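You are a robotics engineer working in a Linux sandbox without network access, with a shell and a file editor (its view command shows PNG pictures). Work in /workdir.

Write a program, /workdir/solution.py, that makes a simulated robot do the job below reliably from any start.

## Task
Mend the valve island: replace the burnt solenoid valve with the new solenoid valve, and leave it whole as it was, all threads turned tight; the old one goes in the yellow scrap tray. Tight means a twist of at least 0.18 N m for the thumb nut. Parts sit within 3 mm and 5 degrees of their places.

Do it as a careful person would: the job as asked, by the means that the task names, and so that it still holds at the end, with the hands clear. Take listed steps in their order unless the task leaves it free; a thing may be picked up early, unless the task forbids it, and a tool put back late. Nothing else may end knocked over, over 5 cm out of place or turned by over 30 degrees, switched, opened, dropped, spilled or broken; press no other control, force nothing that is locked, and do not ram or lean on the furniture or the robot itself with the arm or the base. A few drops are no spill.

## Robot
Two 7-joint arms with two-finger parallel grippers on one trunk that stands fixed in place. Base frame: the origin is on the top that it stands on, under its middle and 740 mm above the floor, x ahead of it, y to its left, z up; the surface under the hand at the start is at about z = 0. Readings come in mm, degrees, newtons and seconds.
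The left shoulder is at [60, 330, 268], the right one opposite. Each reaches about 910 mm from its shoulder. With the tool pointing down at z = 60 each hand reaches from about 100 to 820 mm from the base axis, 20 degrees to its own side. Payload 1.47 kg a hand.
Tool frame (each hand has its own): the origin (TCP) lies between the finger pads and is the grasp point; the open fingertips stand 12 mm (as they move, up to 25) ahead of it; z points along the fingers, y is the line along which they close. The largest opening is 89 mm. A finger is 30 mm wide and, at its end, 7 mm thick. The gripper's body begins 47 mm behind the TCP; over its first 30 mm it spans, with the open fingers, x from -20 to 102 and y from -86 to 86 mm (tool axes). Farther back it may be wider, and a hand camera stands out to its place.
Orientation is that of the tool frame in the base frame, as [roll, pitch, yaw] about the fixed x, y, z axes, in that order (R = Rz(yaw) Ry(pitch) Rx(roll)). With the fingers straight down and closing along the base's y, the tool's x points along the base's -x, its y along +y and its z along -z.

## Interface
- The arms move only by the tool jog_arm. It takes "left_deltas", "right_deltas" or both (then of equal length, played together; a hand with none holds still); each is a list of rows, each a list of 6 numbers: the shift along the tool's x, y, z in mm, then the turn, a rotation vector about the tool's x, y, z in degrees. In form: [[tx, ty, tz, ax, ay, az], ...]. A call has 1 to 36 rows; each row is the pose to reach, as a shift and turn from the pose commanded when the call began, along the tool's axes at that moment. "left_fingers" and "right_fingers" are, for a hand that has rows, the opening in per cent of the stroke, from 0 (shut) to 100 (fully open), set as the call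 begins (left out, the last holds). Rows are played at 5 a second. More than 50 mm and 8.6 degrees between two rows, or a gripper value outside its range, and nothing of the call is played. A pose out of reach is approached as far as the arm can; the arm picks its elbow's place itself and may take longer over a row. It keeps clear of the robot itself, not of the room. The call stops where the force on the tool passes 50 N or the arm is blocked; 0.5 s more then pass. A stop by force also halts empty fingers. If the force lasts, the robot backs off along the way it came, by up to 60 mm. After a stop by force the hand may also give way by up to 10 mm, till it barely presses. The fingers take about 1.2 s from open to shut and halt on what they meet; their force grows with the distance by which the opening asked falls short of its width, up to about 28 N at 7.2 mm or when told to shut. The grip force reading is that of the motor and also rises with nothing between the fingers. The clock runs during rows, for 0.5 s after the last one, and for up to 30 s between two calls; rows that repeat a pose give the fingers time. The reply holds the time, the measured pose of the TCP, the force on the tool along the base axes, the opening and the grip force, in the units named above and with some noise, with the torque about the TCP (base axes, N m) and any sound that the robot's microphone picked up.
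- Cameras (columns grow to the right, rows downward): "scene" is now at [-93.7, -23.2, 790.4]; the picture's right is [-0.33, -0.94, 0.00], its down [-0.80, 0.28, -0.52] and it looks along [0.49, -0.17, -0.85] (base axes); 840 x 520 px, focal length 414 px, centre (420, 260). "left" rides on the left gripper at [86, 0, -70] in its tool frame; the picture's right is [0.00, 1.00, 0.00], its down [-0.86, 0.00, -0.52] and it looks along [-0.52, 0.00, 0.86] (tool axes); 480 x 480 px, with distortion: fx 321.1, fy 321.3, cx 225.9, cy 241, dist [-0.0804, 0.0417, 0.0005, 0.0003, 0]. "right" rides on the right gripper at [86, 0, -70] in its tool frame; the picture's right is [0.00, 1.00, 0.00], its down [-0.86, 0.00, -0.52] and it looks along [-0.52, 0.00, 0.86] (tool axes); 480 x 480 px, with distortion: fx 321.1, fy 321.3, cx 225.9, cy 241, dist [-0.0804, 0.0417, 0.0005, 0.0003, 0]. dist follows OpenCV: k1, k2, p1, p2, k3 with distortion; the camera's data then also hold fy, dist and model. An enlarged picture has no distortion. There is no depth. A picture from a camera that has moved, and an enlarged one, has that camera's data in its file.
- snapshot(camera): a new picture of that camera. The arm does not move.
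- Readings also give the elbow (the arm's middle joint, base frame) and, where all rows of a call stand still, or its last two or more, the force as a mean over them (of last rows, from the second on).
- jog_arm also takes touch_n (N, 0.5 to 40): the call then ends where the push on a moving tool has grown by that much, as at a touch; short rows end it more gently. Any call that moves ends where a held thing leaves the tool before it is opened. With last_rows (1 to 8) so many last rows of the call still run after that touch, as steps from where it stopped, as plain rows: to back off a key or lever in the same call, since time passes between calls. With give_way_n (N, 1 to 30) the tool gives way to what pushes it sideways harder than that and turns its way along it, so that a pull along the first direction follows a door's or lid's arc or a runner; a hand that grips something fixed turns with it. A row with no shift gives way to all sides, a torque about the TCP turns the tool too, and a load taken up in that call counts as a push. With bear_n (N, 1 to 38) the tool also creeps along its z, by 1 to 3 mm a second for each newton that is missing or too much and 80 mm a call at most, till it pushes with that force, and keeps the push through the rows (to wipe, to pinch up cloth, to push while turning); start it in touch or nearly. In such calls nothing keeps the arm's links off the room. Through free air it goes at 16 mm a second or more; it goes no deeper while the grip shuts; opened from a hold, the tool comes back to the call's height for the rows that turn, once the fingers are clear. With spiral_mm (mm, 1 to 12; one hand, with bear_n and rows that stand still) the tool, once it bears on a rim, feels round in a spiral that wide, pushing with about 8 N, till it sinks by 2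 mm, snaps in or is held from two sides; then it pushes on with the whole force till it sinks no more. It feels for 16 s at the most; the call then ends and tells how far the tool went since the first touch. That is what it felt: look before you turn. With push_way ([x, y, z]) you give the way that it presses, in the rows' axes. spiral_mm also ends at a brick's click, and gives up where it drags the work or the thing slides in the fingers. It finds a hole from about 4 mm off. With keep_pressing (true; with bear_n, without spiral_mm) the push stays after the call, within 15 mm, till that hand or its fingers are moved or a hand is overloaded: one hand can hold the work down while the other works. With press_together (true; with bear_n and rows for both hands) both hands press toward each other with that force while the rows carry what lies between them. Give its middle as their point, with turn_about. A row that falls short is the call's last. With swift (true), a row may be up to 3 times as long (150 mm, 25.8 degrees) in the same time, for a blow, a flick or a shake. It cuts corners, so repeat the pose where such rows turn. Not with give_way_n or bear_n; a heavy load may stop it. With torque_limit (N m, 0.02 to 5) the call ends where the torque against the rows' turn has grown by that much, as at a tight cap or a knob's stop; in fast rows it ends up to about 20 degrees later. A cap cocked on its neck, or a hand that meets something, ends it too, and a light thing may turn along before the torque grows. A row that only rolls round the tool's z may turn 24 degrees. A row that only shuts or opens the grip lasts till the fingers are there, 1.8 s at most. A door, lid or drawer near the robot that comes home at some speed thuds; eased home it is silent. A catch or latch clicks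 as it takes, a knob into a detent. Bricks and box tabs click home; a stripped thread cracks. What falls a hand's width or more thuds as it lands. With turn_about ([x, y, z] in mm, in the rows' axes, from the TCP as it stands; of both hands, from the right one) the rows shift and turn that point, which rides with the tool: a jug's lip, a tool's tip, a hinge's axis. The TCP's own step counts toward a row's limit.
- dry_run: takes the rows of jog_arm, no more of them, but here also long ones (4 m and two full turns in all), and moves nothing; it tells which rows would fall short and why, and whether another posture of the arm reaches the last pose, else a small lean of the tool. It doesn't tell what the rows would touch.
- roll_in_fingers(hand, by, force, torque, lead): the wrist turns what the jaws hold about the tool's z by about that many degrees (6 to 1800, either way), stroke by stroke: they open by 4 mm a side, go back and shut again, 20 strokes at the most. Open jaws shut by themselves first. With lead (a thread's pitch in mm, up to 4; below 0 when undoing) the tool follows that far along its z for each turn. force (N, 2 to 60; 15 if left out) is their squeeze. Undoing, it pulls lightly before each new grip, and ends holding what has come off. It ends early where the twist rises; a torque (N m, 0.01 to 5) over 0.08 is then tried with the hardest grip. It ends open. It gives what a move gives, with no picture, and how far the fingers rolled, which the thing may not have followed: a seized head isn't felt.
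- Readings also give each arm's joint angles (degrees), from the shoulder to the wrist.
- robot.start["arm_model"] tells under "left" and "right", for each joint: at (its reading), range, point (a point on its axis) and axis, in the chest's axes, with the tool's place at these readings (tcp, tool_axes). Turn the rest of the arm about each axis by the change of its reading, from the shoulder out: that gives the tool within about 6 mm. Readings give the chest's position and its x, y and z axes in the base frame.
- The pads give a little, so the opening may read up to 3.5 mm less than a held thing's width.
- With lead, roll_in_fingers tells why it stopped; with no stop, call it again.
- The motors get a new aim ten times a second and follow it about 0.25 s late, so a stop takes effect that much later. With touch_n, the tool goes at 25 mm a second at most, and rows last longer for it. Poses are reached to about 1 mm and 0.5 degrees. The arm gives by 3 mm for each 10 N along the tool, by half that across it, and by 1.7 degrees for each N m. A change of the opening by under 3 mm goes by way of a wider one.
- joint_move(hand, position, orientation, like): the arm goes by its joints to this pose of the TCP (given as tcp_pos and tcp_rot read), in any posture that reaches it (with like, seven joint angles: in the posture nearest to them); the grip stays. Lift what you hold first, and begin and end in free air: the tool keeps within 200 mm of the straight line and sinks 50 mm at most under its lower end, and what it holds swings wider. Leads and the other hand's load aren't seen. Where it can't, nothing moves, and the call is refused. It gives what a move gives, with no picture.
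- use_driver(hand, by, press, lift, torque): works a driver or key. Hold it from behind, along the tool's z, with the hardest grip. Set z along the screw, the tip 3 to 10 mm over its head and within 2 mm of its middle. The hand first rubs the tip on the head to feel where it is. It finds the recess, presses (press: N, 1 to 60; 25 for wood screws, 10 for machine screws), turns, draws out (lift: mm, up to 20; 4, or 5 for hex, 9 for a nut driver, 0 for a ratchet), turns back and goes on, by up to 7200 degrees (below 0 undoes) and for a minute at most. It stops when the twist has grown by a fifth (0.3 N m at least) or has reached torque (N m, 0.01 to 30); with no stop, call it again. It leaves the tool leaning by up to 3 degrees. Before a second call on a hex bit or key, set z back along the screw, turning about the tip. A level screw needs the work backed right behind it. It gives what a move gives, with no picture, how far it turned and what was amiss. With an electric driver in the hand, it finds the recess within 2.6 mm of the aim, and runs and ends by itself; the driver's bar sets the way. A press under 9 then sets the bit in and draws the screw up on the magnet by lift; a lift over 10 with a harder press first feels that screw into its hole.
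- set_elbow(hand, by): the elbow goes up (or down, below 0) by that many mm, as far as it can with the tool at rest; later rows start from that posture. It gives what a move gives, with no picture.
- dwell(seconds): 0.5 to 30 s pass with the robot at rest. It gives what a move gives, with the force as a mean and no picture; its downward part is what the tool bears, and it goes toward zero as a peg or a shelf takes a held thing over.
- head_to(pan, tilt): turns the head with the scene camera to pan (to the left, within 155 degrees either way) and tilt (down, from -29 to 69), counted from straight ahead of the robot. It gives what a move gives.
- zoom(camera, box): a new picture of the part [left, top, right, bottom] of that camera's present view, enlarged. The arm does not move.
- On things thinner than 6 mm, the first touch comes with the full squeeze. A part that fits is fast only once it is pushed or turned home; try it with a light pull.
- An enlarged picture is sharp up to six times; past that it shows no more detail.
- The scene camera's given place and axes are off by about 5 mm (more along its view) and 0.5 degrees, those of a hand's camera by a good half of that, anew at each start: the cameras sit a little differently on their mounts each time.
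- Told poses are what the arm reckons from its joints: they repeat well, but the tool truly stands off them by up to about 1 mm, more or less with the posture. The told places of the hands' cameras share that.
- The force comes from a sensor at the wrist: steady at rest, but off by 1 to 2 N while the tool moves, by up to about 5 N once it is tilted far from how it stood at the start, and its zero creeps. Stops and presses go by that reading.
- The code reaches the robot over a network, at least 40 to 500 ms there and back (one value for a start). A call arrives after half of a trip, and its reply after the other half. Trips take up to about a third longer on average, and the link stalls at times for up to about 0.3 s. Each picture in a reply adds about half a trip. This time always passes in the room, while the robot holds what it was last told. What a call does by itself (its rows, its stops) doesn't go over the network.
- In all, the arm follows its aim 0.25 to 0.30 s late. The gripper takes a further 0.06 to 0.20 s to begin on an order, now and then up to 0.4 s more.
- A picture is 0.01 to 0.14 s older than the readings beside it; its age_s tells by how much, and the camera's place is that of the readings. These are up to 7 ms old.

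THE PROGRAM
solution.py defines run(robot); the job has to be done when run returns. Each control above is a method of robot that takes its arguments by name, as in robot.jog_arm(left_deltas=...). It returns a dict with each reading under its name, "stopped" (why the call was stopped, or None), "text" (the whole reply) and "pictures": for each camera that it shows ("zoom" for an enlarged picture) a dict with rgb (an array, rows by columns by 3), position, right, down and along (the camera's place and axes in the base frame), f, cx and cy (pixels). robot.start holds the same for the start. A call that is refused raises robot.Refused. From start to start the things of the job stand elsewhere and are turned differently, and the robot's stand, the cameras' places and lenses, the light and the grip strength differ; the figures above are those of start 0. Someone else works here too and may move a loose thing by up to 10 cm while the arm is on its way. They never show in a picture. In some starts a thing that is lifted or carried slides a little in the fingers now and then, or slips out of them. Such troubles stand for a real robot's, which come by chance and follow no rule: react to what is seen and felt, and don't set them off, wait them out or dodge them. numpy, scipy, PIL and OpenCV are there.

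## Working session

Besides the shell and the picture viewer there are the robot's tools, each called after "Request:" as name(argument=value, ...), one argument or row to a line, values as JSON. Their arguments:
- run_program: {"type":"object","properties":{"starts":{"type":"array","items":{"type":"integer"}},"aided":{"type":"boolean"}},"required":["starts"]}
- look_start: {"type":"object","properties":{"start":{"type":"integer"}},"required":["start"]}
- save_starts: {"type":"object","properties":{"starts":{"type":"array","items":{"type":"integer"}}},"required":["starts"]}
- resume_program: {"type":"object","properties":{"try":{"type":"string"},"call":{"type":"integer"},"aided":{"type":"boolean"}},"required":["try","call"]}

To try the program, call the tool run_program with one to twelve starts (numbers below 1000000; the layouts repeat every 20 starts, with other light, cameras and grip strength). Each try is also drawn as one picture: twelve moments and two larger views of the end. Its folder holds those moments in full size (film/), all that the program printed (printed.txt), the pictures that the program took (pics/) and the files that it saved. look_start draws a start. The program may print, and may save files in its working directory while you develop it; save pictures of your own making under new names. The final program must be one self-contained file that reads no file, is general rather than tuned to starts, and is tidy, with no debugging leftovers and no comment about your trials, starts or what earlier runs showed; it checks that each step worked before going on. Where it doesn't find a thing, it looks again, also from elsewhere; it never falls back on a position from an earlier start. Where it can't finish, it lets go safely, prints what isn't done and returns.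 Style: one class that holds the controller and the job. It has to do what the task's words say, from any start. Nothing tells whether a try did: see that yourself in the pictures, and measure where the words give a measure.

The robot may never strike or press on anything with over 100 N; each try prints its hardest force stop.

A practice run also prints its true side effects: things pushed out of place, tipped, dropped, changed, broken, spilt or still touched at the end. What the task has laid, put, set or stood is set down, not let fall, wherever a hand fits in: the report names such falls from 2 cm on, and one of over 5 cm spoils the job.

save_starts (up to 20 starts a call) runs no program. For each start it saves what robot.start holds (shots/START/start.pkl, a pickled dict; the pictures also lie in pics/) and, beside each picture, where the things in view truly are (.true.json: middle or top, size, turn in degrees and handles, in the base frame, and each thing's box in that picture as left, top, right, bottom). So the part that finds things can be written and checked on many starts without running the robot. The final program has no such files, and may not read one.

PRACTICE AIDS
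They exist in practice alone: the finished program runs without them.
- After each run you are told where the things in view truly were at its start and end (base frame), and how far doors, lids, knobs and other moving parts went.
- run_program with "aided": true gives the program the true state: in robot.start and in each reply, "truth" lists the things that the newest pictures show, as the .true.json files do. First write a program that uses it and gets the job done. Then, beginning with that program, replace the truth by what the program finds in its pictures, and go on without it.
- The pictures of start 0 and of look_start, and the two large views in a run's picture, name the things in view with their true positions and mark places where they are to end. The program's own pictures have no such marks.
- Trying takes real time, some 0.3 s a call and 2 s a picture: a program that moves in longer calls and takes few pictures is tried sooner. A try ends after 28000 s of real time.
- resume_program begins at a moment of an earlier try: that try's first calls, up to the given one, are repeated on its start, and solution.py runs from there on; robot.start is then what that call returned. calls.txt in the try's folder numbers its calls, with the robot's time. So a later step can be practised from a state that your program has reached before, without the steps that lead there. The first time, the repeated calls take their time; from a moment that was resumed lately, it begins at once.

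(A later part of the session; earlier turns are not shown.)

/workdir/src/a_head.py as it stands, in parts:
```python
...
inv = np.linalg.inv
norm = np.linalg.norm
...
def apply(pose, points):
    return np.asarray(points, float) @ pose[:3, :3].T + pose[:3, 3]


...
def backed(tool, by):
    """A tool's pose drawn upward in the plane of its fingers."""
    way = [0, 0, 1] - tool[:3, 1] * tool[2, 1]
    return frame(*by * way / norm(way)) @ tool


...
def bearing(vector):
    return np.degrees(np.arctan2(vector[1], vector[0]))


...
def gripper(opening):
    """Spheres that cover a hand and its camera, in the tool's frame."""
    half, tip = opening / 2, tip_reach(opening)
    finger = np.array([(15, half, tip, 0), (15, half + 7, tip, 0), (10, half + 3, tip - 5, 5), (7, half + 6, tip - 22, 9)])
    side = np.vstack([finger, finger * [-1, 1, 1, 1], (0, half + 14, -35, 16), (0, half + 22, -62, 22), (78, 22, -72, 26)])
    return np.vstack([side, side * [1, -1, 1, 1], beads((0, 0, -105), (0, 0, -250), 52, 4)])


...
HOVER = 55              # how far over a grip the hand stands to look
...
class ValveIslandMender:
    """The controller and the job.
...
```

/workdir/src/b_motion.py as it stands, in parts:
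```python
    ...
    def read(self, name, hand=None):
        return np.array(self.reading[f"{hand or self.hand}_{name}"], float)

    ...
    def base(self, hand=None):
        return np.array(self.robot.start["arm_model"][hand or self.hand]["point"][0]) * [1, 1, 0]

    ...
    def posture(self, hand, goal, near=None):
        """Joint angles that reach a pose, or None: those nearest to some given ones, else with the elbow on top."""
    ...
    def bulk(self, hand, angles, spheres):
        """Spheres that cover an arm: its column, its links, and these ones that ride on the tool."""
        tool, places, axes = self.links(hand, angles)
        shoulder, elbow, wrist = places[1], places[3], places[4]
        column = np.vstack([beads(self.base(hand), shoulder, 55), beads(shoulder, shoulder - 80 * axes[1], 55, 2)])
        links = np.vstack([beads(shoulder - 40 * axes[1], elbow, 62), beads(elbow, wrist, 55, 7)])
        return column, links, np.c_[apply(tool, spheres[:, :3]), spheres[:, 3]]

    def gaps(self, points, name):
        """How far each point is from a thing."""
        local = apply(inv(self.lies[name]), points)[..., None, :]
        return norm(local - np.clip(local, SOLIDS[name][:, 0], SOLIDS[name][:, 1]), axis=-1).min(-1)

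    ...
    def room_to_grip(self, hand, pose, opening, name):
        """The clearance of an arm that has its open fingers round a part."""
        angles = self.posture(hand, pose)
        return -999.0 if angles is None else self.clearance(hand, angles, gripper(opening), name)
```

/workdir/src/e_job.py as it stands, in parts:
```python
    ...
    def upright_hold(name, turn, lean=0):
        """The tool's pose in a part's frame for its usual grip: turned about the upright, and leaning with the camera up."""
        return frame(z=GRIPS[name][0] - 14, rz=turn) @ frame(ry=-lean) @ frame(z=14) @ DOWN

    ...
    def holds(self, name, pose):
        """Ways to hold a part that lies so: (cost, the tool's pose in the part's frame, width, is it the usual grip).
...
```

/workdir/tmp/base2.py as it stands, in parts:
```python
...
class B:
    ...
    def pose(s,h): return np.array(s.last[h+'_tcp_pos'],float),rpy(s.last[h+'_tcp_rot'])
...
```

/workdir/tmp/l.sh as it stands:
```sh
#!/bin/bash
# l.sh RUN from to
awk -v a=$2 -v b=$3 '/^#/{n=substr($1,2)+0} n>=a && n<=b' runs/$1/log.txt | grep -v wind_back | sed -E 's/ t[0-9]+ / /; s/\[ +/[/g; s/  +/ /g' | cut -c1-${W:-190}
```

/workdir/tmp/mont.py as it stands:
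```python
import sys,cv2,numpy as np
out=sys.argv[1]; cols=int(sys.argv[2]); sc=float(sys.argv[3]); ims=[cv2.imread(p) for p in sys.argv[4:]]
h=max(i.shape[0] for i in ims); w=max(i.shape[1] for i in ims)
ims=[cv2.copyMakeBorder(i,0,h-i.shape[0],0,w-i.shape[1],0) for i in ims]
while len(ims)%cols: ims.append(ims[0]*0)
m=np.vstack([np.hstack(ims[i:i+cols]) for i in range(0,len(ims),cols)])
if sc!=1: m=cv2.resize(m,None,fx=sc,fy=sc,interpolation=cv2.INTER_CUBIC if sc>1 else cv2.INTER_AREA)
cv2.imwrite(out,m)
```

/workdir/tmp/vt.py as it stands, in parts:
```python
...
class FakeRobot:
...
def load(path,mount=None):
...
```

Request:
run_program(
  starts=[12,17,9,7,27,33],
  aided=true,
)

```text
start 12: the program ran to its end; ended at 403 s after 227 calls; force stops 2, the hardest at 50 N; side effects: none; picture: runs/025_start12/film.png
truly, at the start (base frame, mm): clamp bar middle [317.0, 150.0, 69.0], turned -135.0 degrees; solenoid valve middle [370.0, 187.0, 50.0], turned -135.0 degrees; solenoid valve middle [348.0, 164.0, 50.0], turned -135.0 degrees; solenoid valve middle [325.0, 142.0, 50.0], turned -135.0 degrees; new solenoid valve middle [420.0, 329.0, 25.0], turned -49.0 degrees; solenoid valve middle [280.0, 96.0, 50.0], turned -135.0 degrees; thumb nut middle [396.0, 229.0, 72.0], turned -135.0 degrees; thumb nut middle [238.0, 71.0, 72.0], turned -135.0 degrees; contact bridge middle [337.0, 130.0, 78.0], turned -135.0 degrees; burnt solenoid valve middle [303.0, 119.0, 50.0], turned -135.0 degrees; yellow scrap tray top [120.0, -78.0, 4.0], turned -135.0 degrees; leaflet middle [564.0, 69.0, 133.0], turned -123.0 degrees; valve holder middle [523.0, 325.0, 8.0], turned -135.0 degrees; scrap tray middle [120.0, -78.0, 15.0], turned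 -135.0 degrees
truly, at the end (base frame, mm): clamp bar middle [317.0, 150.0, 69.0], turned -135.0 degrees; solenoid valve middle [370.0, 187.0, 50.0], turned -135.0 degrees; solenoid valve middle [348.0, 164.0, 50.0], turned -135.0 degrees; solenoid valve middle [325.0, 142.0, 50.0], turned -135.0 degrees; new solenoid valve middle [303.0, 119.0, 50.0], turned -135.0 degrees; solenoid valve middle [280.0, 96.0, 50.0], turned -135.0 degrees; thumb nut middle [396.0, 229.0, 78.0], turned -128.0 degrees; thumb nut middle [176.0, 23.0, 8.0], turned 25.0 degrees; contact bridge middle [260.0, 207.0, 14.0], turned -135.0 degrees; burnt solenoid valve middle [120.0, -78.0, 29.0], turned 45.0 degrees; yellow scrap tray top [120.0, -78.0, 4.0], turned -135.0 degrees; valve holder middle [523.0, 325.0, 8.0], turned -135.0 degrees; leaflet middle [564.0, 69.0, 133.0], turned -123.0 degrees
The nut at A slipped out of the fingers.
Stopped: the hand met something on its way. Not done: tighten the nut at A; tighten the nut at E; plug the contact bridge on.
the hand met something on its way

start 17: the program ran to its end; ended at 615 s after 276 calls; force stops 0; side effects: none; picture: runs/025_start17/film.png
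truly, at the start (base frame, mm): clamp bar middle [345.0, -108.0, 69.0], turned -45.0 degrees; solenoid valve middle [308.0, -54.0, 50.0], turned -45.0 degrees; solenoid valve middle [331.0, -76.0, 50.0], turned -45.0 degrees; solenoid valve middle [354.0, -99.0, 50.0], turned -45.0 degrees; new solenoid valve middle [230.0, 38.0, 25.0], turned -61.0 degrees; solenoid valve middle [399.0, -144.0, 50.0], turned -45.0 degrees; thumb nut middle [266.0, -28.0, 72.0], turned -45.0 degrees; thumb nut middle [424.0, -187.0, 72.0], turned -45.0 degrees; contact bridge middle [366.0, -87.0, 78.0], turned -45.0 degrees; burnt solenoid valve middle [376.0, -122.0, 50.0], turned -45.0 degrees; yellow scrap tray top [573.0, -304.0, 4.0], turned -45.0 degrees; leaflet middle [560.0, 57.0, 133.0], turned -40.0 degrees; valve holder middle [170.0, 99.0, 8.0], turned -45.0 degrees; scrap tray middle [573.0, -304.0, 15.0], turned -45.0 degrees
truly, at the end (base frame, mm): clamp bar middle [345.0, -107.0, 69.0], turned -45.0 degrees; solenoid valve middle [308.0, -54.0, 50.0], turned -45.0 degrees; solenoid valve middle [331.0, -76.0, 50.0], turned -45.0 degrees; solenoid valve middle [354.0, -99.0, 50.0], turned -45.0 degrees; new solenoid valve middle [376.0, -122.0, 50.0], turned -45.0 degrees; solenoid valve middle [399.0, -144.0, 50.0], turned -45.0 degrees; thumb nut middle [266.0, -28.0, 72.0], turned -62.0 degrees; thumb nut middle [424.0, -187.0, 72.0], turned -67.0 degrees; contact bridge middle [366.0, -87.0, 79.0], turned -45.0 degrees; burnt solenoid valve middle [573.0, -303.0, 29.0], turned 135.0 degrees; yellow scrap tray top [573.0, -304.0, 4.0], turned -45.0 degrees; leaflet middle [560.0, 57.0, 133.0], turned -40.0 degrees; valve holder middle [170.0, 99.0, 8.0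], turned -45.0 degrees; scrap tray middle [573.0, -304.0, 15.0], turned -45.0 degrees

start 9: the program ran to its end; ended at 625 s after 311 calls; force stops 0; side effects: none; picture: runs/025_start9/film.png
truly, at the start (base frame, mm): clamp bar middle [274.0, -108.0, 69.0], turned -45.0 degrees; solenoid valve middle [238.0, -54.0, 50.0], turned -45.0 degrees; solenoid valve middle [260.0, -76.0, 50.0], turned -45.0 degrees; solenoid valve middle [283.0, -99.0, 50.0], turned -45.0 degrees; new solenoid valve middle [35.0, 177.0, 25.0], turned 70.0 degrees; solenoid valve middle [328.0, -144.0, 50.0], turned -45.0 degrees; thumb nut middle [195.0, -28.0, 72.0], turned -45.0 degrees; thumb nut middle [354.0, -187.0, 72.0], turned -45.0 degrees; contact bridge middle [295.0, -87.0, 78.0], turned -45.0 degrees; burnt solenoid valve middle [305.0, -122.0, 50.0], turned -45.0 degrees; yellow scrap tray top [502.0, -304.0, 4.0], turned -45.0 degrees; leaflet middle [468.0, 69.0, 133.0], turned -41.0 degrees; scrap tray middle [502.0, -304.0, 15.0], turned -45.0 degrees
truly, at the end (base frame, mm): clamp bar middle [274.0, -107.0, 69.0], turned -45.0 degrees; solenoid valve middle [238.0, -54.0, 50.0], turned -45.0 degrees; solenoid valve middle [260.0, -76.0, 50.0], turned -45.0 degrees; solenoid valve middle [283.0, -99.0, 50.0], turned -45.0 degrees; new solenoid valve middle [306.0, -121.0, 50.0], turned -45.0 degrees; solenoid valve middle [328.0, -144.0, 50.0], turned -45.0 degrees; thumb nut middle [195.0, -28.0, 72.0], turned -67.0 degrees; thumb nut middle [354.0, -187.0, 72.0], turned -62.0 degrees; contact bridge middle [295.0, -87.0, 78.0], turned -45.0 degrees; burnt solenoid valve middle [502.0, -304.0, 29.0], turned 135.0 degrees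; yellow scrap tray top [502.0, -304.0, 4.0], turned -45.0 degrees; leaflet middle [468.0, 69.0, 133.0], turned -41.0 degrees; valve holder middle [99.0, 99.0, 8.0], turned -45.0 degrees; scrap tray middle [502.0, -304.0, 15.0], turned -45.0 degrees

start 7: the program ran to its end; ended at 607 s after 281 calls; force stops 0; side effects: none; picture: runs/025_start7/film.png
truly, at the start (base frame, mm): clamp bar middle [368.0, -220.0, 69.0], turned -90.0 degrees; solenoid valve middle [380.0, -156.0, 50.0], turned -90.0 degrees; solenoid valve middle [380.0, -188.0, 50.0], turned -90.0 degrees; solenoid valve middle [380.0, -220.0, 50.0], turned -90.0 degrees; new solenoid valve middle [277.0, -83.0, 25.0], turned -32.0 degrees; solenoid valve middle [380.0, -284.0, 50.0], turned -90.0 degrees; thumb nut middle [368.0, -108.0, 72.0], turned -90.0 degrees; thumb nut middle [368.0, -332.0, 72.0], turned -90.0 degrees; contact bridge middle [397.0, -220.0, 78.0], turned -90.0 degrees; burnt solenoid valve middle [380.0, -252.0, 50.0], turned -90.0 degrees; yellow scrap tray top [390.0, -520.0, 4.0], turned -90.0 degrees; valve holder middle [390.0, 50.0, 8.0], turned -90.0 degrees; leaflet middle [629.0, -117.0, 133.0], turned -98.0 degrees; scrap tray middle [390.0, -520.0, 15.0], turned -90.0 degrees
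truly, at the end (base frame, mm): clamp bar middle [368.0, -220.0, 69.0], turned -90.0 degrees; solenoid valve middle [380.0, -156.0, 50.0], turned -90.0 degrees; solenoid valve middle [380.0, -188.0, 50.0], turned -90.0 degrees; solenoid valve middle [380.0, -220.0, 50.0], turned -90.0 degrees; new solenoid valve middle [380.0, -252.0, 50.0], turned -90.0 degrees; solenoid valve middle [380.0, -284.0, 50.0], turned -90.0 degrees; thumb nut middle [368.0, -108.0, 72.0], turned 8.0 degrees; thumb nut middle [368.0, -332.0, 72.0], turned -97.0 degrees; contact bridge middle [397.0, -220.0, 79.0], turned -90.0 degrees; burnt solenoid valve middle [391.0, -520.0, 29.0], turned 90.0 degrees; yellow scrap tray top [390.0, -520.0, 4.0], turned -90.0 degrees; leaflet middle [629.0, -117.0, 133.0], turned -98.0 degrees; valve holder middle [390.0, 50.0, 8.0], turned -90.0 degrees; scrap tray middle [390.0, -520.0, 15.0], turned -90.0 degrees

start 27: the program ran to its end; ended at 629 s after 281 calls; force stops 0; side effects: none; picture: runs/025_start27/film.png
truly, at the start (base frame, mm): clamp bar middle [368.0, -220.0, 69.0], turned -90.0 degrees; solenoid valve middle [380.0, -156.0, 50.0], turned -90.0 degrees; solenoid valve middle [380.0, -188.0, 50.0], turned -90.0 degrees; solenoid valve middle [380.0, -220.0, 50.0], turned -90.0 degrees; new solenoid valve middle [277.0, -83.0, 25.0], turned -32.0 degrees; solenoid valve middle [380.0, -284.0, 50.0], turned -90.0 degrees; thumb nut middle [368.0, -108.0, 72.0], turned -90.0 degrees; thumb nut middle [368.0, -332.0, 72.0], turned -90.0 degrees; contact bridge middle [397.0, -220.0, 78.0], turned -90.0 degrees; burnt solenoid valve middle [380.0, -252.0, 50.0], turned -90.0 degrees; yellow scrap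 tray top [390.0, -520.0, 4.0], turned -90.0 degrees; valve holder middle [390.0, 50.0, 8.0], turned -90.0 degrees; leaflet middle [629.0, -117.0, 133.0], turned -98.0 degrees; scrap tray middle [390.0, -520.0, 15.0], turned -90.0 degrees
truly, at the end (base frame, mm): clamp bar middle [368.0, -220.0, 69.0], turned -90.0 degrees; solenoid valve middle [380.0, -156.0, 50.0], turned -90.0 degrees; solenoid valve middle [380.0, -188.0, 50.0], turned -90.0 degrees; solenoid valve middle [380.0, -220.0, 50.0], turned -90.0 degrees; new solenoid valve middle [380.0, -252.0, 50.0], turned -90.0 degrees; solenoid valve middle [380.0, -284.0, 50.0], turned -90.0 degrees; thumb nut middle [368.0, -108.0, 72.0], turned 7.0 degrees; thumb nut middle [368.0, -332.0, 72.0], turned -103.0 degrees; contact bridge middle [397.0, -220.0, 78.0], turned -90.0 degrees; burnt solenoid valve middle [390.0, -520.0, 29.0], turned 90.0 degrees; yellow scrap tray top [390.0, -520.0, 4.0], turned -90.0 degrees; leaflet middle [629.0, -117.0, 133.0], turned -98.0 degrees; valve holder middle [390.0, 50.0, 8.0], turned -90.0 degrees; scrap tray middle [390.0, -520.0, 15.0], turned -90.0 degrees

start 33: the program ran to its end; ended at 349 s after 191 calls; force stops 1, the hardest at 50 N; side effects: none; picture: runs/025_start33/film.png
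truly, at the start (base frame, mm): clamp bar middle [345.0, -178.0, 69.0], turned -45.0 degrees; solenoid valve middle [308.0, -125.0, 50.0], turned -45.0 degrees; solenoid valve middle [331.0, -147.0, 50.0], turned -45.0 degrees; solenoid valve middle [354.0, -170.0, 50.0], turned -45.0 degrees; new solenoid valve middle [245.0, -219.0, 25.0], turned 150.0 degrees; solenoid valve middle [399.0, -215.0, 50.0], turned -45.0 degrees; thumb nut middle [266.0, -99.0, 72.0], turned -45.0 degrees; thumb nut middle [424.0, -257.0, 72.0], turned -45.0 degrees; contact bridge middle [366.0, -158.0, 78.0], turned -45.0 degrees; burnt solenoid valve middle [376.0, -192.0, 50.0], turned -45.0 degrees; yellow scrap tray top [573.0, -375.0, 4.0], turned -45.0 degrees; leaflet middle [463.0, 75.0, 133.0], turned -49.0 degrees; valve holder middle [170.0, 28.0, 8.0], turned -45.0 degrees; scrap tray middle [573.0, -375.0, 15.0], turned -45.0 degrees
truly, at the end (base frame, mm): clamp bar middle [295.0, -396.0, 11.0], turned -45.0 degrees; solenoid valve middle [308.0, -125.0, 50.0], turned -45.0 degrees; solenoid valve middle [331.0, -147.0, 50.0], turned -45.0 degrees; solenoid valve middle [353.0, -170.0, 50.0], turned -45.0 degrees; new solenoid valve middle [307.0, -610.0, 25.0], turned -45.0 degrees; solenoid valve middle [399.0, -215.0, 50.0], turned -45.0 degrees; thumb nut middle [198.0, -128.0, 8.0], turned -26.0 degrees; thumb nut middle [487.0, -305.0, 8.0], turned -111.0 degrees; contact bridge middle [366.0, -341.0, 14.0], turned -45.0 degrees; burnt solenoid valve middle [573.0, -374.0, 29.0], turned 135.0 degrees; yellow scrap tray top [573.0, -375.0, 4.0], turned -45.0 degrees; scrap tray middle [573.0, -375.0, 15.0], turned -45.0 degrees
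Stopped: the hand met something on its way. Not done: plug the new valve in; lay the clamp bar on; tighten the nut at A; tighten the nut at E; plug the contact bridge on.
```

```bash
cd /workdir; grep -n "^STEP" runs/025_start12/log.txt | tail -1; W=230 tmp/l.sh 025_start12 196 230 | grep -v -E "^ *(File|\^|step|return|self\.|raise|Traceback|~)"
```

```text
248:STEP 9 after call 183
#196 search/examine/reach/swing l [-167.8 0.9 167.4] h125.9 t9.8 F[0.1 0.1 0.5] Tz0.01 op88.7 
#197 search/examine/look left [171, 127, 272, 228]
#198 search/examine/reach/swing l [-173.1 52.1 167.5] h-114.6 t10.2 F[0.1 0.1 0.7] Tz0.01 op88.7 
#199 search/examine/look left [171, 128, 272, 229]
#200 search/examine/reach/swing l [-214.3 22.6 167.9] h5.8 t9.9 F[0.1 -0.4 0.5] Tz0.02 op88.7 
#201 search/examine/look left [172, 127, 274, 228]
 ident3 nut at A 0.79 d[0.2 -1.6 2. -3.6 1.9 100.9] at [-186. 24. 2.] x[0.81 0.59 -0.06] z[0.04 0.05 1. ] err[-0.3 0.3 1.5] truetilt0
 FOUND nut at A [-186. 24. 2.] x[0.81 0.59 -0.06] z[0.04 0.05 1. ]
 cpu 3.6
#202 pick/approach/reach/swing l [-185. 26.2 85.1] h-143.7 t3.4 F[-0.3 0.1 0.1] Tz0.0 op88.7 
 grasp nut at A left hold[0. 0. 28.] z[0. 0. -1.] y[0. 1. 0.] w25 gap19 fit True
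#203 pick/look left [148, 172, 291, 315]
 flat nut at A 0.89 d[-1.1 0.2 -0.1 -0.3 -0.1 5.3] at [-187. 23.5 2. ] x[0.75 0.66 -0.06] z[0.04 0.05 1. ] err[-1.3 -0.2 1.5] truetilt0
#204 pick/close_on/move l {'fingers': 49.92} [-185.8 25.2 85.2] h-138.5 t3.4 F[-0.4 0.3 0.2] Tz0.0 op44.9 
#205 pick/close_on/feel l {'touch_n': 6} [-186.3 25. 30. ] h-138.5 t3.4 F[0.2 0.1 0.1] Tz0.0 op44.4 
#206 pick/close_on/fingers l {'fingers': 0} [-186.3 25. 30.1] h-138.5 t3.4 F[-0.1 0.3 0.1] Tz0.0 op24.8 
#207 pick/close_on/note_held/look left [145, 241, 291, 388]
 pose nut at A 0.84 d[0.8 0.2 -1.1 -0. -2.2 -0. ] at [-186.8 24.4 0.8] x[0.75 0.66 -0.02] z[0.01 0.02 1. ] err[-0.6 -0.2 0.3] truetilt1
#208 pick/move l [-185.8 24.7 55.2] h-138.5 t3.4 F[-0.3 0.1 -0.3] Tz0.0 op24.8 held[-2. -0. 1.] tilt1 
#209 screw_on/enter/travel/reach/move l [-186. 25. 94.8] h-138.6 t3.4 F[0.3 0. -0.3] Tz0.0 op24.8 held[-2. 0. 2.] tilt1 
#210 screw_on/enter/travel/reach/swing l [-111.7 -0.1 124.1] h-105.6 t0.2 F[-0.3 -0.1 -0.5] Tz0.0 op24.0 held[-1. -0. 1.] tilt3 
#211 screw_on/enter/regard/look left [145, 241, 291, 388]
 pose nut at A 0.84 d[0.9 0. -0.7 -0. -1.4 -0. ] at [-111.2 1.6 94.2] x[0.27 0.96 0.06] z[-0.02 -0.06 1. ] err[-0.2 0.4 -0.4] truetilt3
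 pose nut at A 0.84 d[2.2 -0. -1.7 -0. -3.5 0. ] at [-110.8 2.9 93.2] x[0.27 0.96 0.1 ] z[-0.03 -0.09 1. ] err[0.2 1.4 -1.3] truetilt3
 regard nut at A still
#212 screw_on/enter/move l [-112.1 0.3 124.1] h-105.7 t0.2 F[-0.1 -0. -0.6] Tz0.0 op24.0 held[-1. 0. 1.] tilt3 
#213 screw_on/enter/feel l {'touch_n': 5} [-111.9 -0.3 109.4] h-105.7 t0.2 F[-0.4 0.1 0.5] Tz0.0 op24.0 held[-1. -0. 2.] tilt3 STOP4 force 
#214 screw_on/enter/travel/reach/move l [-112.4 -0.3 135.2] h-105.7 t0.2 F[-0.4 0.3 -0.4] Tz0.0 op24.0 held[-2. 0. 2.] tilt3 
#215 screw_on/enter/travel/reach/swing l [-112.4 -0.3 135.1] h-105.7 t0.2 F[-0.2 0.1 -0.6] Tz0.0 op24.0 held[-2. 0. 1.] tilt3 
#216 screw_on/enter/travel/reach/move l [-111.6 -0.6 124.1] h-105.7 t0.2 F[-0.4 0.2 -0.2] Tz0.01 op24.0 held[-1. -0. 1.] tilt3 
#217 screw_on/enter/regard/look left [145, 241, 291, 388]
 pose nut at A 0.84 d[0.9 0. -0.7 -0. -1.5 0. ] at [-111.1 1.2 94.1] x[0.27 0.96 0.06] z[-0.02 -0.06 1. ] err[-0.1 -0.1 -0.4] truetilt3
 pose nut at A 0.83 d[2.2 -0. -1.7 -0. -3.4 0. ] at [-110.7 2.4 93.2] x[0.27 0.96 0.1 ] z[-0.03 -0.09 1. ] err[0.2 0.9 -1.3] truetilt3
 regard nut at A still
#218 screw_on/enter/move l [-112.6 0.1 124.2] h-105.7 t0.3 F[-0.2 0.1 -0.1] Tz0.0 op24.0 held[-1. -0. 2.] tilt3 
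#219 screw_on/enter/feel l {'touch_n': 5} [-112.3 -0.1 109.4] h-105.7 t0.2 F[0.1 0.1 0.2] Tz0.0 op24.0 held[-1. 0. 2.] tilt3 
#220 screw_on/enter/feel l {'touch_n': 4} [-112.4 0.2 109.4] h-105.7 t0.2 F[-0.1 -0.2 1. ] Tz0.0 op24.0 held[-1. -0. 2.] tilt3 STOP2 force 
#221 screw_on/enter l {'bear_n': 8, 'spiral_mm': 3} [-112.4 -1.9 100.2] h-105.7 t0.7 F[0.1 1.1 0.9] Tz-0.02 op24.0 held[-2. 0. 2.] tilt0 the left tool went since the first touch: [-1.4, 1.6, -9.2] | stopped in row 2 (left hand): i
#222 screw_on/enter/feel l {'touch_n': 6} [-112.4 -1.9 100.2] h-105.7 t0.7 F[0.1 0.6 0.6] Tz-0.01 op24.0 held[-2. 0. 2.] tilt0 STOP3 force 
#223 screw_on/enter/travel/reach/move l [-112.9 -3. 103.4] h-105.7 t0.6 F[-0.1 -0.8 1.8] Tz0.02 op24.0 held[-3. -0. 5.] tilt0 stops so far: 1, the hardest at 50 N | STOP2 force 
 try: step()
 ("tighten the nut at A", lambda: self.carry(NUTS[0], self.screw_on)),
 if not self.reach(goal):
RuntimeError: the hand met something on its way
#224 let_go/put_aside/set_down/reach/move l [-113.1 -3.5 105.1] h-105.6 t0.6 F[-0.4 0.4 -0.5] Tz0.01 op24.0 held[-3. -0. 6.] tilt0 stops so far: 2, the hardest at 50 N | STOP2 force 
#225 let_go/feel l {'touch_n': 4} [-113.1 -3.5 105.1] h-105.6 t0.6 F[-0.4 0.1 0. ] Tz0.01 op24.0 stops so far: 2, the hardest at 50 N | STOP2 force 
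#226 let_go/fingers l {'fingers': 36.22} [-113.1 -3.5 105. ] h-105.6 t0.6 F[-0.1 0.3 -0.1] Tz0.0 op32.5 stops so far: 2, the hardest at 50 N
#227 let_go l [-113. -4.2 218.9] h-105.6 t0.7 F[-0.3 0.1 0.4] Tz0.0 op32.5 stops so far: 2, the hardest at 50 N
```

```bash
cd /workdir && grep -n "^STEP" runs/025_start33/log.txt | tail -1; W=230 tmp/l.sh 025_start33 155 200 | grep -v -E "^ *(File|\^|step|return|self\.|raise|Traceback|~)"
```

```text
197:STEP 7 after call 146
#155 rearrange/put_aside/set_down/reach/swing r [-219.8 -103.9 70.8] h90.0 t0.1 F[0.3 1.1 1.6] Tz-0.01 op20.4 held[-1. 2. 29.] tilt38 
#156 rearrange/put_aside/set_down/reach/move r [-221.4 -99.3 65.9] h89.9 t0.6 F[2.3 3. 18.1] Tz0.02 op20.4 held[-4. 1. 25.] tilt29 
#157 rearrange/put_aside/set_down/regard/look right [86, 207, 359, 480]
 pose new valve 0.12 d[0.1 0.4 -1.3 0.2 0. -0. ] at [-221.4 -105.4 27. ] x[-1. 0. -0.] z[-0. -0.01 1. ] err[-1.6 3.1 23.6] truetilt29
 pose new valve 0.27 d[-0.3 1.3 -12.7 0.8 0. -0. ] at [-221.1 -106.2 15.6] x[-1. 0. -0.] z[-0. -0. 1.] err[-1.2 2.6 12.2] truetilt29
 regard new valve still
#158 rearrange/put_aside/set_down/move r [-222.7 -96.6 63.7] h90.0 t1.0 F[3.3 5.9 23.8] Tz0.05 op20.4 held[-5. 1. 23.] tilt25 
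#159 rearrange/put_aside/set_down/feel r {'touch_n': 3} [-222.7 -96.6 63. ] h90.0 t1.1 F[-0.2 0.2 -1.5] Tz-0.01 op20.4 held[-5. 1. 22.] tilt23 STOP3 force 
#160 rearrange/put_aside/set_down/move r [-222.8 -96.4 78.2] h90.0 t1.1 F[-0.3 0.3 -1.7] Tz-0.02 op20.4 held[-5. 1. 23.] tilt23 
#161 rearrange/put_aside/set_down/reach/move r [-222.5 -97.4 95.5] h90.0 t1.1 F[-0.4 0.2 -1.5] Tz-0.02 op20.4 held[-6. 1. 23.] tilt23 
#162 rearrange/put_aside/set_down/reach/swing r [140.6 -266.2 95.1] h-89.9 t0.2 F[-0.2 0.2 -1.4] Tz-0.01 op20.0 held[-4. 1. 23.] tilt22 
#163 rearrange/put_aside/set_down/reach/move r [140.6 -266.1 62.3] h-89.8 t0.3 F[-0.5 0.4 -0.5] Tz-0.01 op20.0 held[-4. 1. 22.] tilt21 stops so far: 1, the hardest at 50 N | STOP2 force 
 try: step()
 ("plug the new valve in", lambda: self.carry("new valve", self.plug_in)),
 if self.set_down(pose):
 if not self.reach(raised(pose, 20) @ inv(self.grip)):
RuntimeError: the hand met something on its way
#164 let_go/put_aside/set_down/reach/swing r [143.4 -274.5 61.8] h-89.7 t0.8 F[-0.9 4.1 9.4] Tz0.0 op20.0 held[-5. 1. 22.] tilt20 stops so far: 1, the hardest at 50 N
#165 let_go/put_aside/set_down/regard/look right [86, 207, 359, 480]
 pose new valve 0.21 d[-0.4 0.9 -2.3 -0. 0. 0. ] at [143. -266.9 22.1] x[1. 0. -0.] z[0. -0.01 1. ] err[0.6 -4.7 18.7] truetilt20
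 pose new valve 0.31 d[0.1 -0.7 -1.5 8.2 -0. -0. ] at [143.6 -268.4 22.9] x[1. 0. 0.] z[0. -0.15 0.99] err[1.2 -9.7 19.2] truetilt20
 regard new valve still
#166 let_go/put_aside/set_down/move r [143.7 -276.3 59.9] h-90.1 t0.4 F[-4.7 -4.6 21.8] Tz0.08 op20.4 held[-6. 1. 21.] tilt17 stops so far: 1, the hardest at 50 N
#167 let_go/put_aside/set_down/feel r {'touch_n': 3} [143.9 -276.4 59.6] h-90.1 t0.5 F[-0.6 -0.1 0.1] Tz-0.01 op20.4 held[-5. 1. 20.] tilt17 stops so far: 1, the hardest at 50 N | STOP3 force 
#168 let_go/put_aside/set_down/move r [143.6 -276.2 74.2] h-90.1 t0.4 F[-0.2 0.2 -1.8] Tz-0.02 op20.4 held[-6. 1. 20.] tilt17 stops so far: 1, the hardest at 50 N
#169 let_go/put_aside/set_down/reach/swing r [192.5 -285.6 59.4] h-89.9 t0.6 F[-2.5 1.3 4.7] Tz0.01 op20.0 held[-6. 1. 20.] tilt16 stops so far: 1, the hardest at 50 N
#170 let_go/put_aside/set_down/regard/look right [86, 207, 359, 480]
 pose new valve 0.19 d[-0. 1. 1.2 0.5 -0. -0. ] at [192.4 -277.9 23.2] x[1. 0. 0.] z[0. -0.01 1. ] err[1.3 -5.3 20.8] truetilt16
 pose new valve 0.32 d[0.6 -1.8 2.5 9.6 -0. -0. ] at [193.1 -280.8 24.4] x[1. 0. 0.] z[0. -0.17 0.99] err[1.9 -12.1 21.7] truetilt16
 regard new valve still
#171 let_go/put_aside/set_down/move r [192.9 -286. 59.1] h-89.9 t0.7 F[-6.1 -2. 19.1] Tz0.1 op20.4 held[-6. 1. 20.] tilt16 stops so far: 1, the hardest at 50 N
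#172 let_go/put_aside/set_down/feel r {'touch_n': 3} [192.5 -285.9 58.9] h-89.8 t0.4 F[-0.3 0.3 1. ] Tz-0.01 op20.4 held[-6. 1. 20.] tilt16 stops so far: 1, the hardest at 50 N | STOP2 force 
#173 let_go/put_aside/set_down/move r [191.3 -286.2 73.4] h-89.8 t0.3 F[-0.4 0.1 -1.2] Tz-0.01 op20.4 held[-6. 1. 19.] tilt16 stops so far: 1, the hardest at 50 N
#174 let_go/put_aside/set_down/reach/swing r [231.8 -315.8 59.8] h-89.7 t0.7 F[-3.1 2. 6.7] Tz0.03 op20.0 held[-6. 0. 21.] tilt16 stops so far: 1, the hardest at 50 N
#175 let_go/put_aside/set_down/regard/look right [86, 207, 359, 480]
 pose new valve 0.13 d[-0.4 1. 0.7 0.1 -0. -0. ] at [231.3 -308.1 23.1] x[1. 0. -0.] z[0. -0.01 1. ] err[-0.2 -5. 20.7] truetilt16
 pose new valve 0.43 d[-0.5 3.1 -10.2 2.8 -0. -0. ] at [231.2 -305.9 12.2] x[1. 0. -0.] z[0. -0.06 1. ] err[-0.3 -3.9 9.7] truetilt16
 regard new valve still
#176 let_go/put_aside/set_down/move r [233.2 -316.8 58.9] h-89.7 t0.8 F[-6.3 -1.5 18. ] Tz0.1 op20.0 held[-6. 1. 20.] tilt15 stops so far: 1, the hardest at 50 N
#177 let_go/put_aside/set_down/feel r {'touch_n': 3} [232.4 -316.6 58.9] h-89.7 t0.5 F[-0.2 -0.5 0.5] Tz-0.02 op20.0 held[-6. 2. 20.] tilt15 stops so far: 1, the hardest at 50 N | STOP2 force 
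#178 let_go/put_aside/set_down/move r [230.5 -315.9 73.1] h-90.1 t0.3 F[-0.3 -0. -1.2] Tz-0.02 op20.0 held[-6. 0. 20.] tilt15 stops so far: 1, the hardest at 50 N
#179 let_go/put_aside/set_down/reach/swing r [262.2 -265.5 58.8] h-90.0 t0.3 F[-0.8 -1.3 3.1] Tz0.0 op20.0 held[-7. 1. 20.] tilt15 stops so far: 1, the hardest at 50 N
#180 let_go/put_aside/set_down/regard/look right [86, 207, 359, 480]
 pose new valve 0.10 d[0.2 0.6 -0.2 -0. 0. -0. ] at [262.4 -258.6 21.1] x[1. -0. -0.] z[0. 0. 1.] err[1.2 -6.2 18.7] truetilt15
 pose new valve 0.28 d[-1.2 -2.9 7.3 -6.3 0. -0. ] at [261. -262. 28.6] x[1. -0. -0.] z[0. 0.11 0.99] err[-0.2 -7. 26.1] truetilt15
 regard new valve still
#181 let_go/put_aside/set_down/move r [263.1 -265.1 58.5] h-89.9 t0.7 F[-4. -1.2 14.6] Tz0.05 op20.0 held[-6. 1. 19.] tilt14 stops so far: 1, the hardest at 50 N
#182 let_go/put_aside/set_down/feel r {'touch_n': 3} [262.2 -265.3 58.7] h-89.8 t0.9 F[-0.3 1.1 0.4] Tz-0.01 op20.0 held[-6. 1. 20.] tilt14 stops so far: 1, the hardest at 50 N | STOP2 force 
#183 let_go/put_aside/set_down/move r [261.2 -265.7 73.6] h-89.9 t0.1 F[-0.3 0.4 -1.4] Tz-0.02 op20.0 held[-6. 1. 19.] tilt15 stops so far: 1, the hardest at 50 N
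#184 let_go/put_aside/set_down/reach/swing r [282.2 -336.2 58.8] h-89.9 t0.4 F[-1.1 1.6 2.9] Tz-0.01 op20.0 held[-7. 1. 20.] tilt14 stops so far: 1, the hardest at 50 N
#185 let_go/put_aside/set_down/regard/look right [86, 207, 359, 480]
 pose new valve 0.12 d[-0.3 1.1 -0.3 0.2 -0. -0. ] at [281.9 -328.6 21.1] x[1. 0. 0.] z[0. -0. 1.] err[0.9 -5.6 18.7] truetilt14
 pose new valve 0.45 d[-0.5 1.5 -13.9 -5.8 0. 0. ] at [281.6 -328.2 7.5] x[1. 0. 0.] z[-0. 0.1 0.99] err[0.6 -2.7 5. ] truetilt14
 regard new valve SLID [-5.26 -0. 13.44 -0. 5.84 -0. ]
#186 let_go/put_aside/set_down/move r [280.6 -342.8 64. ] h-90.1 t6.1 F[-0.6 0.1 -1. ] Tz-0.03 op20.0 held[-2. 1. 5.] tilt9 stops so far: 1, the hardest at 50 N
#187 let_go/put_aside/set_down/feel r {'touch_n': 3} [281.1 -342.4 56.6] h-90.0 t6.1 F[-0.9 0.1 -0.2] Tz-0.02 op20.0 held[-2. 1. 6.] tilt9 stops so far: 1, the hardest at 50 N | STOP6 force 
#188 let_go/put_aside/set_down/release/fingers r {'fingers': 36.22} [281.1 -342.4 56.5] h-90.0 t6.1 F[-0.9 0.1 -0.5] Tz-0.02 op31.8 stops so far: 1, the hardest at 50 N
#189 let_go/put_aside/set_down/release/move r [280.3 -342.2 111.3] h-90.0 t6.1 F[-0.6 -0.1 -0.7] Tz-0.02 op32.6 stops so far: 1, the hardest at 50 N
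#190 let_go/fingers r {'fingers': 45.78} [280.4 -342.2 111.1] h-90.0 t6.1 F[-0.6 0.1 -0.6] Tz-0.02 op40.3 stops so far: 1, the hardest at 50 N
#191 let_go r [280. -342.4 219. ] h-90.0 t6.0 F[-0.8 -0.1 -1.3] Tz-0.03 op40.3 stops so far: 1, the hardest at 50 N
```

```bash
cd /workdir && W=230 tmp/l.sh 025_start33 147 154; echo; W=230 tmp/l.sh 025_start12 184 195; grep "^#221" runs/025_start12/log.txt | cut -c1-500; grep -B1 -A3 -E "^221" runs/025_start12/calls.txt | cut -c1-600
```

```text
#147 pick/approach/reach/swing r [-44.7 -95.1 90.8] h104.7 t0.3 F[-0.2 0.4 -0.5] Tz-0.01 op68.1 
 grasp new valve right hold[0. -6. 36.4] z[-0. 0. -1.] y[-1. 0. 0.] w20 gap22 fit False
#148 pick/look right [109, 151, 339, 381]
 flat new valve 0.90 d[-1. -1.2 0. 0. 0. -0.1] at [-42.2 -99. 0. ] x[-0.97 -0.25 0. ] z[0. 0. 1.] err[-0.4 1.1 -0.4] truetilt0
#149 pick/close_on/move r {'fingers': 47.33} [-43.6 -92.4 91.7] h104.7 t0.2 F[-0.1 0.4 -0.4] Tz-0.02 op42.2 
#150 pick/close_on/feel r {'touch_n': 6} [-43.5 -92.8 36.9] h104.7 t0.2 F[-0.4 0.4 -0.4] Tz-0.01 op42.2 
#151 pick/close_on/fingers r {'fingers': 0} [-43.5 -92.8 36.9] h104.7 t0.2 F[-0.1 0.4 -0.4] Tz-0.01 op20.0 
#152 pick/close_on/note_held/look right [86, 207, 359, 480]
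 pose new valve 0.68 d[0.2 0. -0.6 -0.1 0. -0. ] at [-42. -98.9 -0.6] x[-0.97 -0.25 -0. ] z[-0. -0. 1.] err[-0.3 1.1 -1. ] truetilt0
#153 pick/move r [-43.3 -93.6 61.8] h104.7 t0.2 F[-0.5 0.4 -1.3] Tz-0.01 op20.0 held[-0. -0. 1.] tilt0 
#154 rearrange/put_aside/set_down/reach/move r [-43.6 -93.3 70.7] h104.7 t0.2 F[-0.4 0.3 -1.3] Tz-0.01 op20.0 held[-1. 0. 0.] tilt0 

#184 pick/approach/reach/swing l [-190.4 29.6 83. ] h-179.7 t0.1 F[0.1 -0.1 0.1] Tz0.0 op19.6 
 grasp nut at A left hold[0. 0. 28.] z[0. -0. -1.] y[0. -1. 0.] w25 gap22 fit True
#185 pick/look left [149, 168, 293, 312]
 flat nut at A 0.89 d[-0. -0.2 0. 0. 0. 5.3] at [-190. 30. 0.] x[-1. -0.09 0. ] z[0. 0. 1.] err[-0.3 0.3 -0.5] truetilt0
#186 pick/close_on/move l {'fingers': 52.89} [-190.3 29.6 83. ] h-174.8 t0.1 F[0.3 0. 0.3] Tz0.0 op47.6 
#187 pick/close_on/feel l {'touch_n': 6} [-190. 29.2 28.2] h-174.8 t0.2 F[0.3 0. 0.1] Tz0.01 op47.6 
#188 pick/close_on/fingers l {'fingers': 0} [-190.7 30. 28.3] h-174.8 t0.2 F[-0.1 0.1 0.6] Tz0.0 op24.8 
#189 pick/close_on/note_held/look left [145, 242, 291, 388]
 pose nut at A 0.80 d[0.1 -0. -0.3 0. 1.4 0. ] at [-190. 30. -0.3] x[-1. -0.09 -0.02] z[-0.02 0. 1. ] err[-0.6 0.3 -0.8] truetilt0
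#190 pick/move l [-190.6 29.8 53.8] h-174.8 t0.1 F[0. -0.1 -0.1] Tz0.0 op17.2 held[-5. -8. 24.] tilt15 
#191 fingers l {'fingers': 36.22} [-190.5 30. 52.7] h-174.8 t0.1 F[0.1 -0.1 0. ] Tz0.01 op32.0 
#192 move l {'fingers': 99.56} [-190.4 30.1 83.2] h-174.8 t0.3 F[0.3 -0.1 0.2] Tz0.01 op88.7 
#193 search/viewpoints/reach/swing l [-166.7 -2.7 226.7] h125.8 t9.9 F[0.1 -0.2 0.1] Tz0.0 op88.7 
#194 search/recognise/look left [0, 0, 480, 480]
#195 search/recognise/look left [165, 102, 282, 219]
 ident1 nut at A 0.85 d[0.4 -12.6 10.2 -70.6 -67.2 -67.2] at [-184.6 24.8 0. ] x[0.43 -0.9 0. ] z[0. 0. 1.] err[0.8 0.8 -0.5] truetilt0
#221 t396 screw_on/enter l {'bear_n': 8, 'spiral_mm': 3} [-112.4   -1.9  100.2] h-105.7 t0.7 F[0.1 1.1 0.9] Tz-0.02 op24.0 held[-2.  0.  2.] tilt0 the left tool went since the first touch: [-1.4, 1.6, -9.2] | stopped in row 2 (left hand): it sank and bears again, or is held from two sides; th
220 391.6 s jog_arm
221 396.2 s jog_arm
222 397.4 s jog_arm
223 398.4 s jog_arm
224 399.5 s jog_arm
```

```bash
cd /workdir && cat > tmp/st.py <<'E'
exec(open('/workdir/tmp/vt.py').read())
import re
def state(run,step):
    s=ValveIslandMender(FakeRobot(0)); st=pickle.load(open(f'/workdir/runs/{run}/state{step}.pkl','rb'))
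    s.robot.start=st.pop('start'); s.reading=st.pop('was'); s.__dict__.update(st)
    return s
E
cat > tmp/t20.py <<'E'
exec(open('/workdir/tmp/st.py').read())
s=state('025_start33',7)
for k,p in s.lies.items(): print(k,(inv(s.island)@p)[:3,3].round(0), round(bearing((inv(s.island)@p)[:3,0])))
name='new valve'; pose=s.lies[name]
print('base',apply(inv(s.island),s.base()), norm((pose[:3,3]-s.base())))
for cost,hold,width,usual in s.holds(name,pose):
    if usual:
        a=s.posture('right',pose@hold); b=s.posture('right',s.homes[name]@hold)
        print(cost,hold[:3,0].round(2),a is not None and a.round(0),b is not None and b.round(0), s.room_to_grip('right',pose@hold,width+10,name), s.room_to_grip('right',backed(pose@hold,HOVER),89,name))
        if a is not None:
            c,l,r=s.bulk('right',a,gripper(width+10)); arm=np.vstack([l,r])
            print({n:round((s.gaps(arm[:,:3],n)-arm[:,3]).min()) for n in s.lies})
E
python3 tmp/t20.py; python3 tmp/mont.py tmp/a.png 3 1 runs/025_start33/f148.jpg runs/025_start33/f152.jpg runs/025_start33/f157.jpg
```

```text
manifold [ 0. -0.  0.] 0
valve A [-64.  12.  25.] 0
valve B [-32.  12.  25.] 0
valve C [ 0. 12. 25.] 0
valve E [64. 12. 25.] 0
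leaflet [-107.  171.    0.] -5
new valve [ -43. -100.    0.] -165
tray [300.  22.   0.] -180
bridge [ 130. -100.    0.] 0
nut at A [-140.  -70.    0.] -135
nut at E [190.  10.   0.] 0
bar [ 120. -190.    0.] 0
burnt valve [300.  22.   4.] -180
base [ -93.74 -309.45    0.  ] 215.15874570558353
0.0 [1. 0. 0.] False [ 24.  -5.   0. 154.  -0.  31.  69.] -999.0 39.09612013904904
1.875 [0.97 0.   0.26] False [ 29.  -6.   0. 157. -31.  29. 101.] -999.0 36.81703816613006
0.0 [-1.  0.  0.] False [  24.   -5.    0.  154.   -0.   31. -111.] -999.0 39.09606736961037
1.875 [-0.97  0.    0.26] False [  17.   -0.    0.  147.   20.   42. -134.] -999.0 -999.0
```

View /workdir/tmp/a.png

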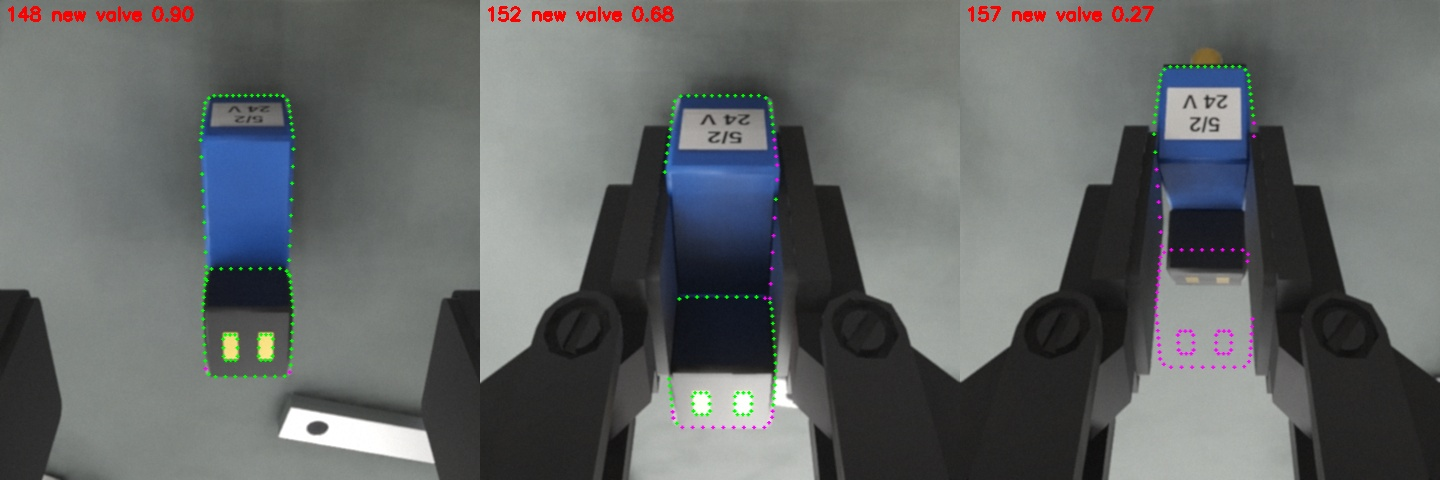

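```bash
cd /workdir && cat >> tmp/t20.py <<'E'
arm=s.robot.start['arm_model']['right']; print(np.array(arm['range']).T)
import copy
s.robot.start=copy.deepcopy(s.robot.start); s.robot.start['arm_model']['right']['range']=[(-999,999)]*7
for turn in (0,180):
  for lean in (-15,0,10,15,25):
    print(turn,lean,s.posture('right',pose@s.upright_hold(name,turn,lean)))
E
python3 tmp/t20.py | tail -13; grep -A3 "grasp new valve" runs/022_start33/log.txt runs/022_start13/log.txt | cut -c1-220; grep -n "def grasps" -A28 tmp/src_v1/e_job.py
```

```text
1.875 [-0.97  0.    0.26] False [  17.   -0.    0.  147.   20.   42. -134.] -999.0 -999.0
[[-175. -116. -175.   -3. -175.  -95. -175.]
 [ 175.  118.  175.  181.  175.  178.  175.]]
0 -15 [ 37.97 -31.26   0.   183.24 -32.94  26.1  -82.3 ]
0 0 [  31.19  -27.96    0.    179.77   -0.01   28.18 -118.55]
0 10 [  25.48  -22.15    0.    174.47   14.78   34.23 -136.97]
0 15 None
0 25 None
180 -15 [ 22.21 -18.54   0.   171.36  19.44  38.06  35.98]
180 0 [ 31.19 -27.96   0.   179.76  -0.01  28.18  61.46]
180 10 [ 35.52 -31.04   0.   182.82 -21.41  25.64  84.9 ]
180 15 [ 37.97 -31.25   0.   183.23 -32.94  26.09  97.71]
180 25 [ 46.24 -28.67   0.   181.96 -52.16  31.36 122.87]
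runs/022_start33/log.txt:     grasp new valve right (180, -15, 56, False)
runs/022_start33/log.txt-#146 pick/look right [112, 115, 343, 347]
runs/022_start33/log.txt-     flat new valve 0.86 d[-1.1 -0.8  0.   0.   0.   0.8] at [-42.  -99.3  -0. ] h-164.3 t0.0 err[-0.1  0.7 -0.4]
runs/022_start33/log.txt-#147 t292 pick/close_on/move r {'fingers': 78.44} [-38.6 -98.2  94. ] h15.6 t14.8 F[ 0.1 -0.1  0.1] Tz-0.01 op72.5 
--
runs/022_start33/log.txt:     grasp new valve right (180, 0, 56, True)
runs/022_start33/log.txt-#160 pick/look right [118, 146, 336, 364]
runs/022_start33/log.txt-     flat new valve 0.87 d[-0.1 -0.3  0.   0.   0.   0.1] at [-209.6 -100.2    0. ] h-179.9 t0.0 err[-0.2  0.8 -0.4]
runs/022_start33/log.txt-#161 t311 pick/close_on/move r {'fingers': 78.44} [-209.5 -100.5   94.5] h0.1 t0.2 F[-0.1  0.2 -0.8] Tz-0.01 op69.2 
--
runs/022_start13/log.txt:     grasp new valve right (0, 15, 56, True)
runs/022_start13/log.txt-#146 pick/look right [116, 170, 324, 378]
runs/022_start13/log.txt-     flat new valve 0.84 d[0.1 0.9 0.  0.  0.  0.1] at [-41.8 -99.2   0. ] h-165.6 t0.0 err[-0.1  0.6 -0.4]
runs/022_start13/log.txt-#147 t337 pick/close_on/move r {'fingers': 78.44} [-38.4 -98.6  94. ] h-165.6 t14.9 F[ 0.1 -0.4  0.1] Tz-0.04 op70.0 
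8:    def grasps(self, name):
9-        """The ways to take a loose part, best first: (hand, turn, lean, width, whether it can be fitted as so held)."""
10-        pose, used, ways = self.lies[name], self.hand, []
11-        turns = (0, 180) if name in ("bridge", "bar") else (0, 180, 90, 270)
12-        for self.hand, turn, lean in itertools.product(HANDS, turns, (0, 15, -15, 30, -30)):
13-            across = "valve" in name and turn in (90, 270)
14-            width = 20 if across else GRIPS[name][1]
15-            fit = self.hand == self.worker and not across and (lean == 0 or lean == 15 and "valve" in name)
16-            cost = (abs(lean) / 8 + 10 * (not fit) + (turn != self.sides.get(name, turn))
17-                    + norm(pose[:3, 3] - self.base()) / 100 * (not fit))
18-            grasp = self.grasp(name, pose, turn, lean)
19-            room = self.room(grasp, width + 14, name)
20-            if room > 0 and self.room(raised(grasp, HOVER), 89, name) > 0:
21-                ways.append((cost - min(room, 15), self.hand, turn, lean, width, fit))
22-        self.hand = used
23-        return [way[1:] for way in sorted(ways)]
24-
25-    def approach(self, name):
26-        """Bring a hand over a loose part, for the best grip that it can get to. Returns that way to take it."""
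27-        for hand, turn, lean, width, fit in self.grasps(name):
28-            self.use(hand)
29-            if self.reach(raised(self.grasp(name, self.lies[name], turn, lean), HOVER)):
30-                return turn, lean, width, fit
31-        raise RuntimeError(f"no hand can get at the {name}")
32-
33-    def use(self, hand):
34-        """Go on with a hand; the one used till now is parked if it is the other."""
35-        if hand != self.hand:
36-            self.park(self.hand)
```

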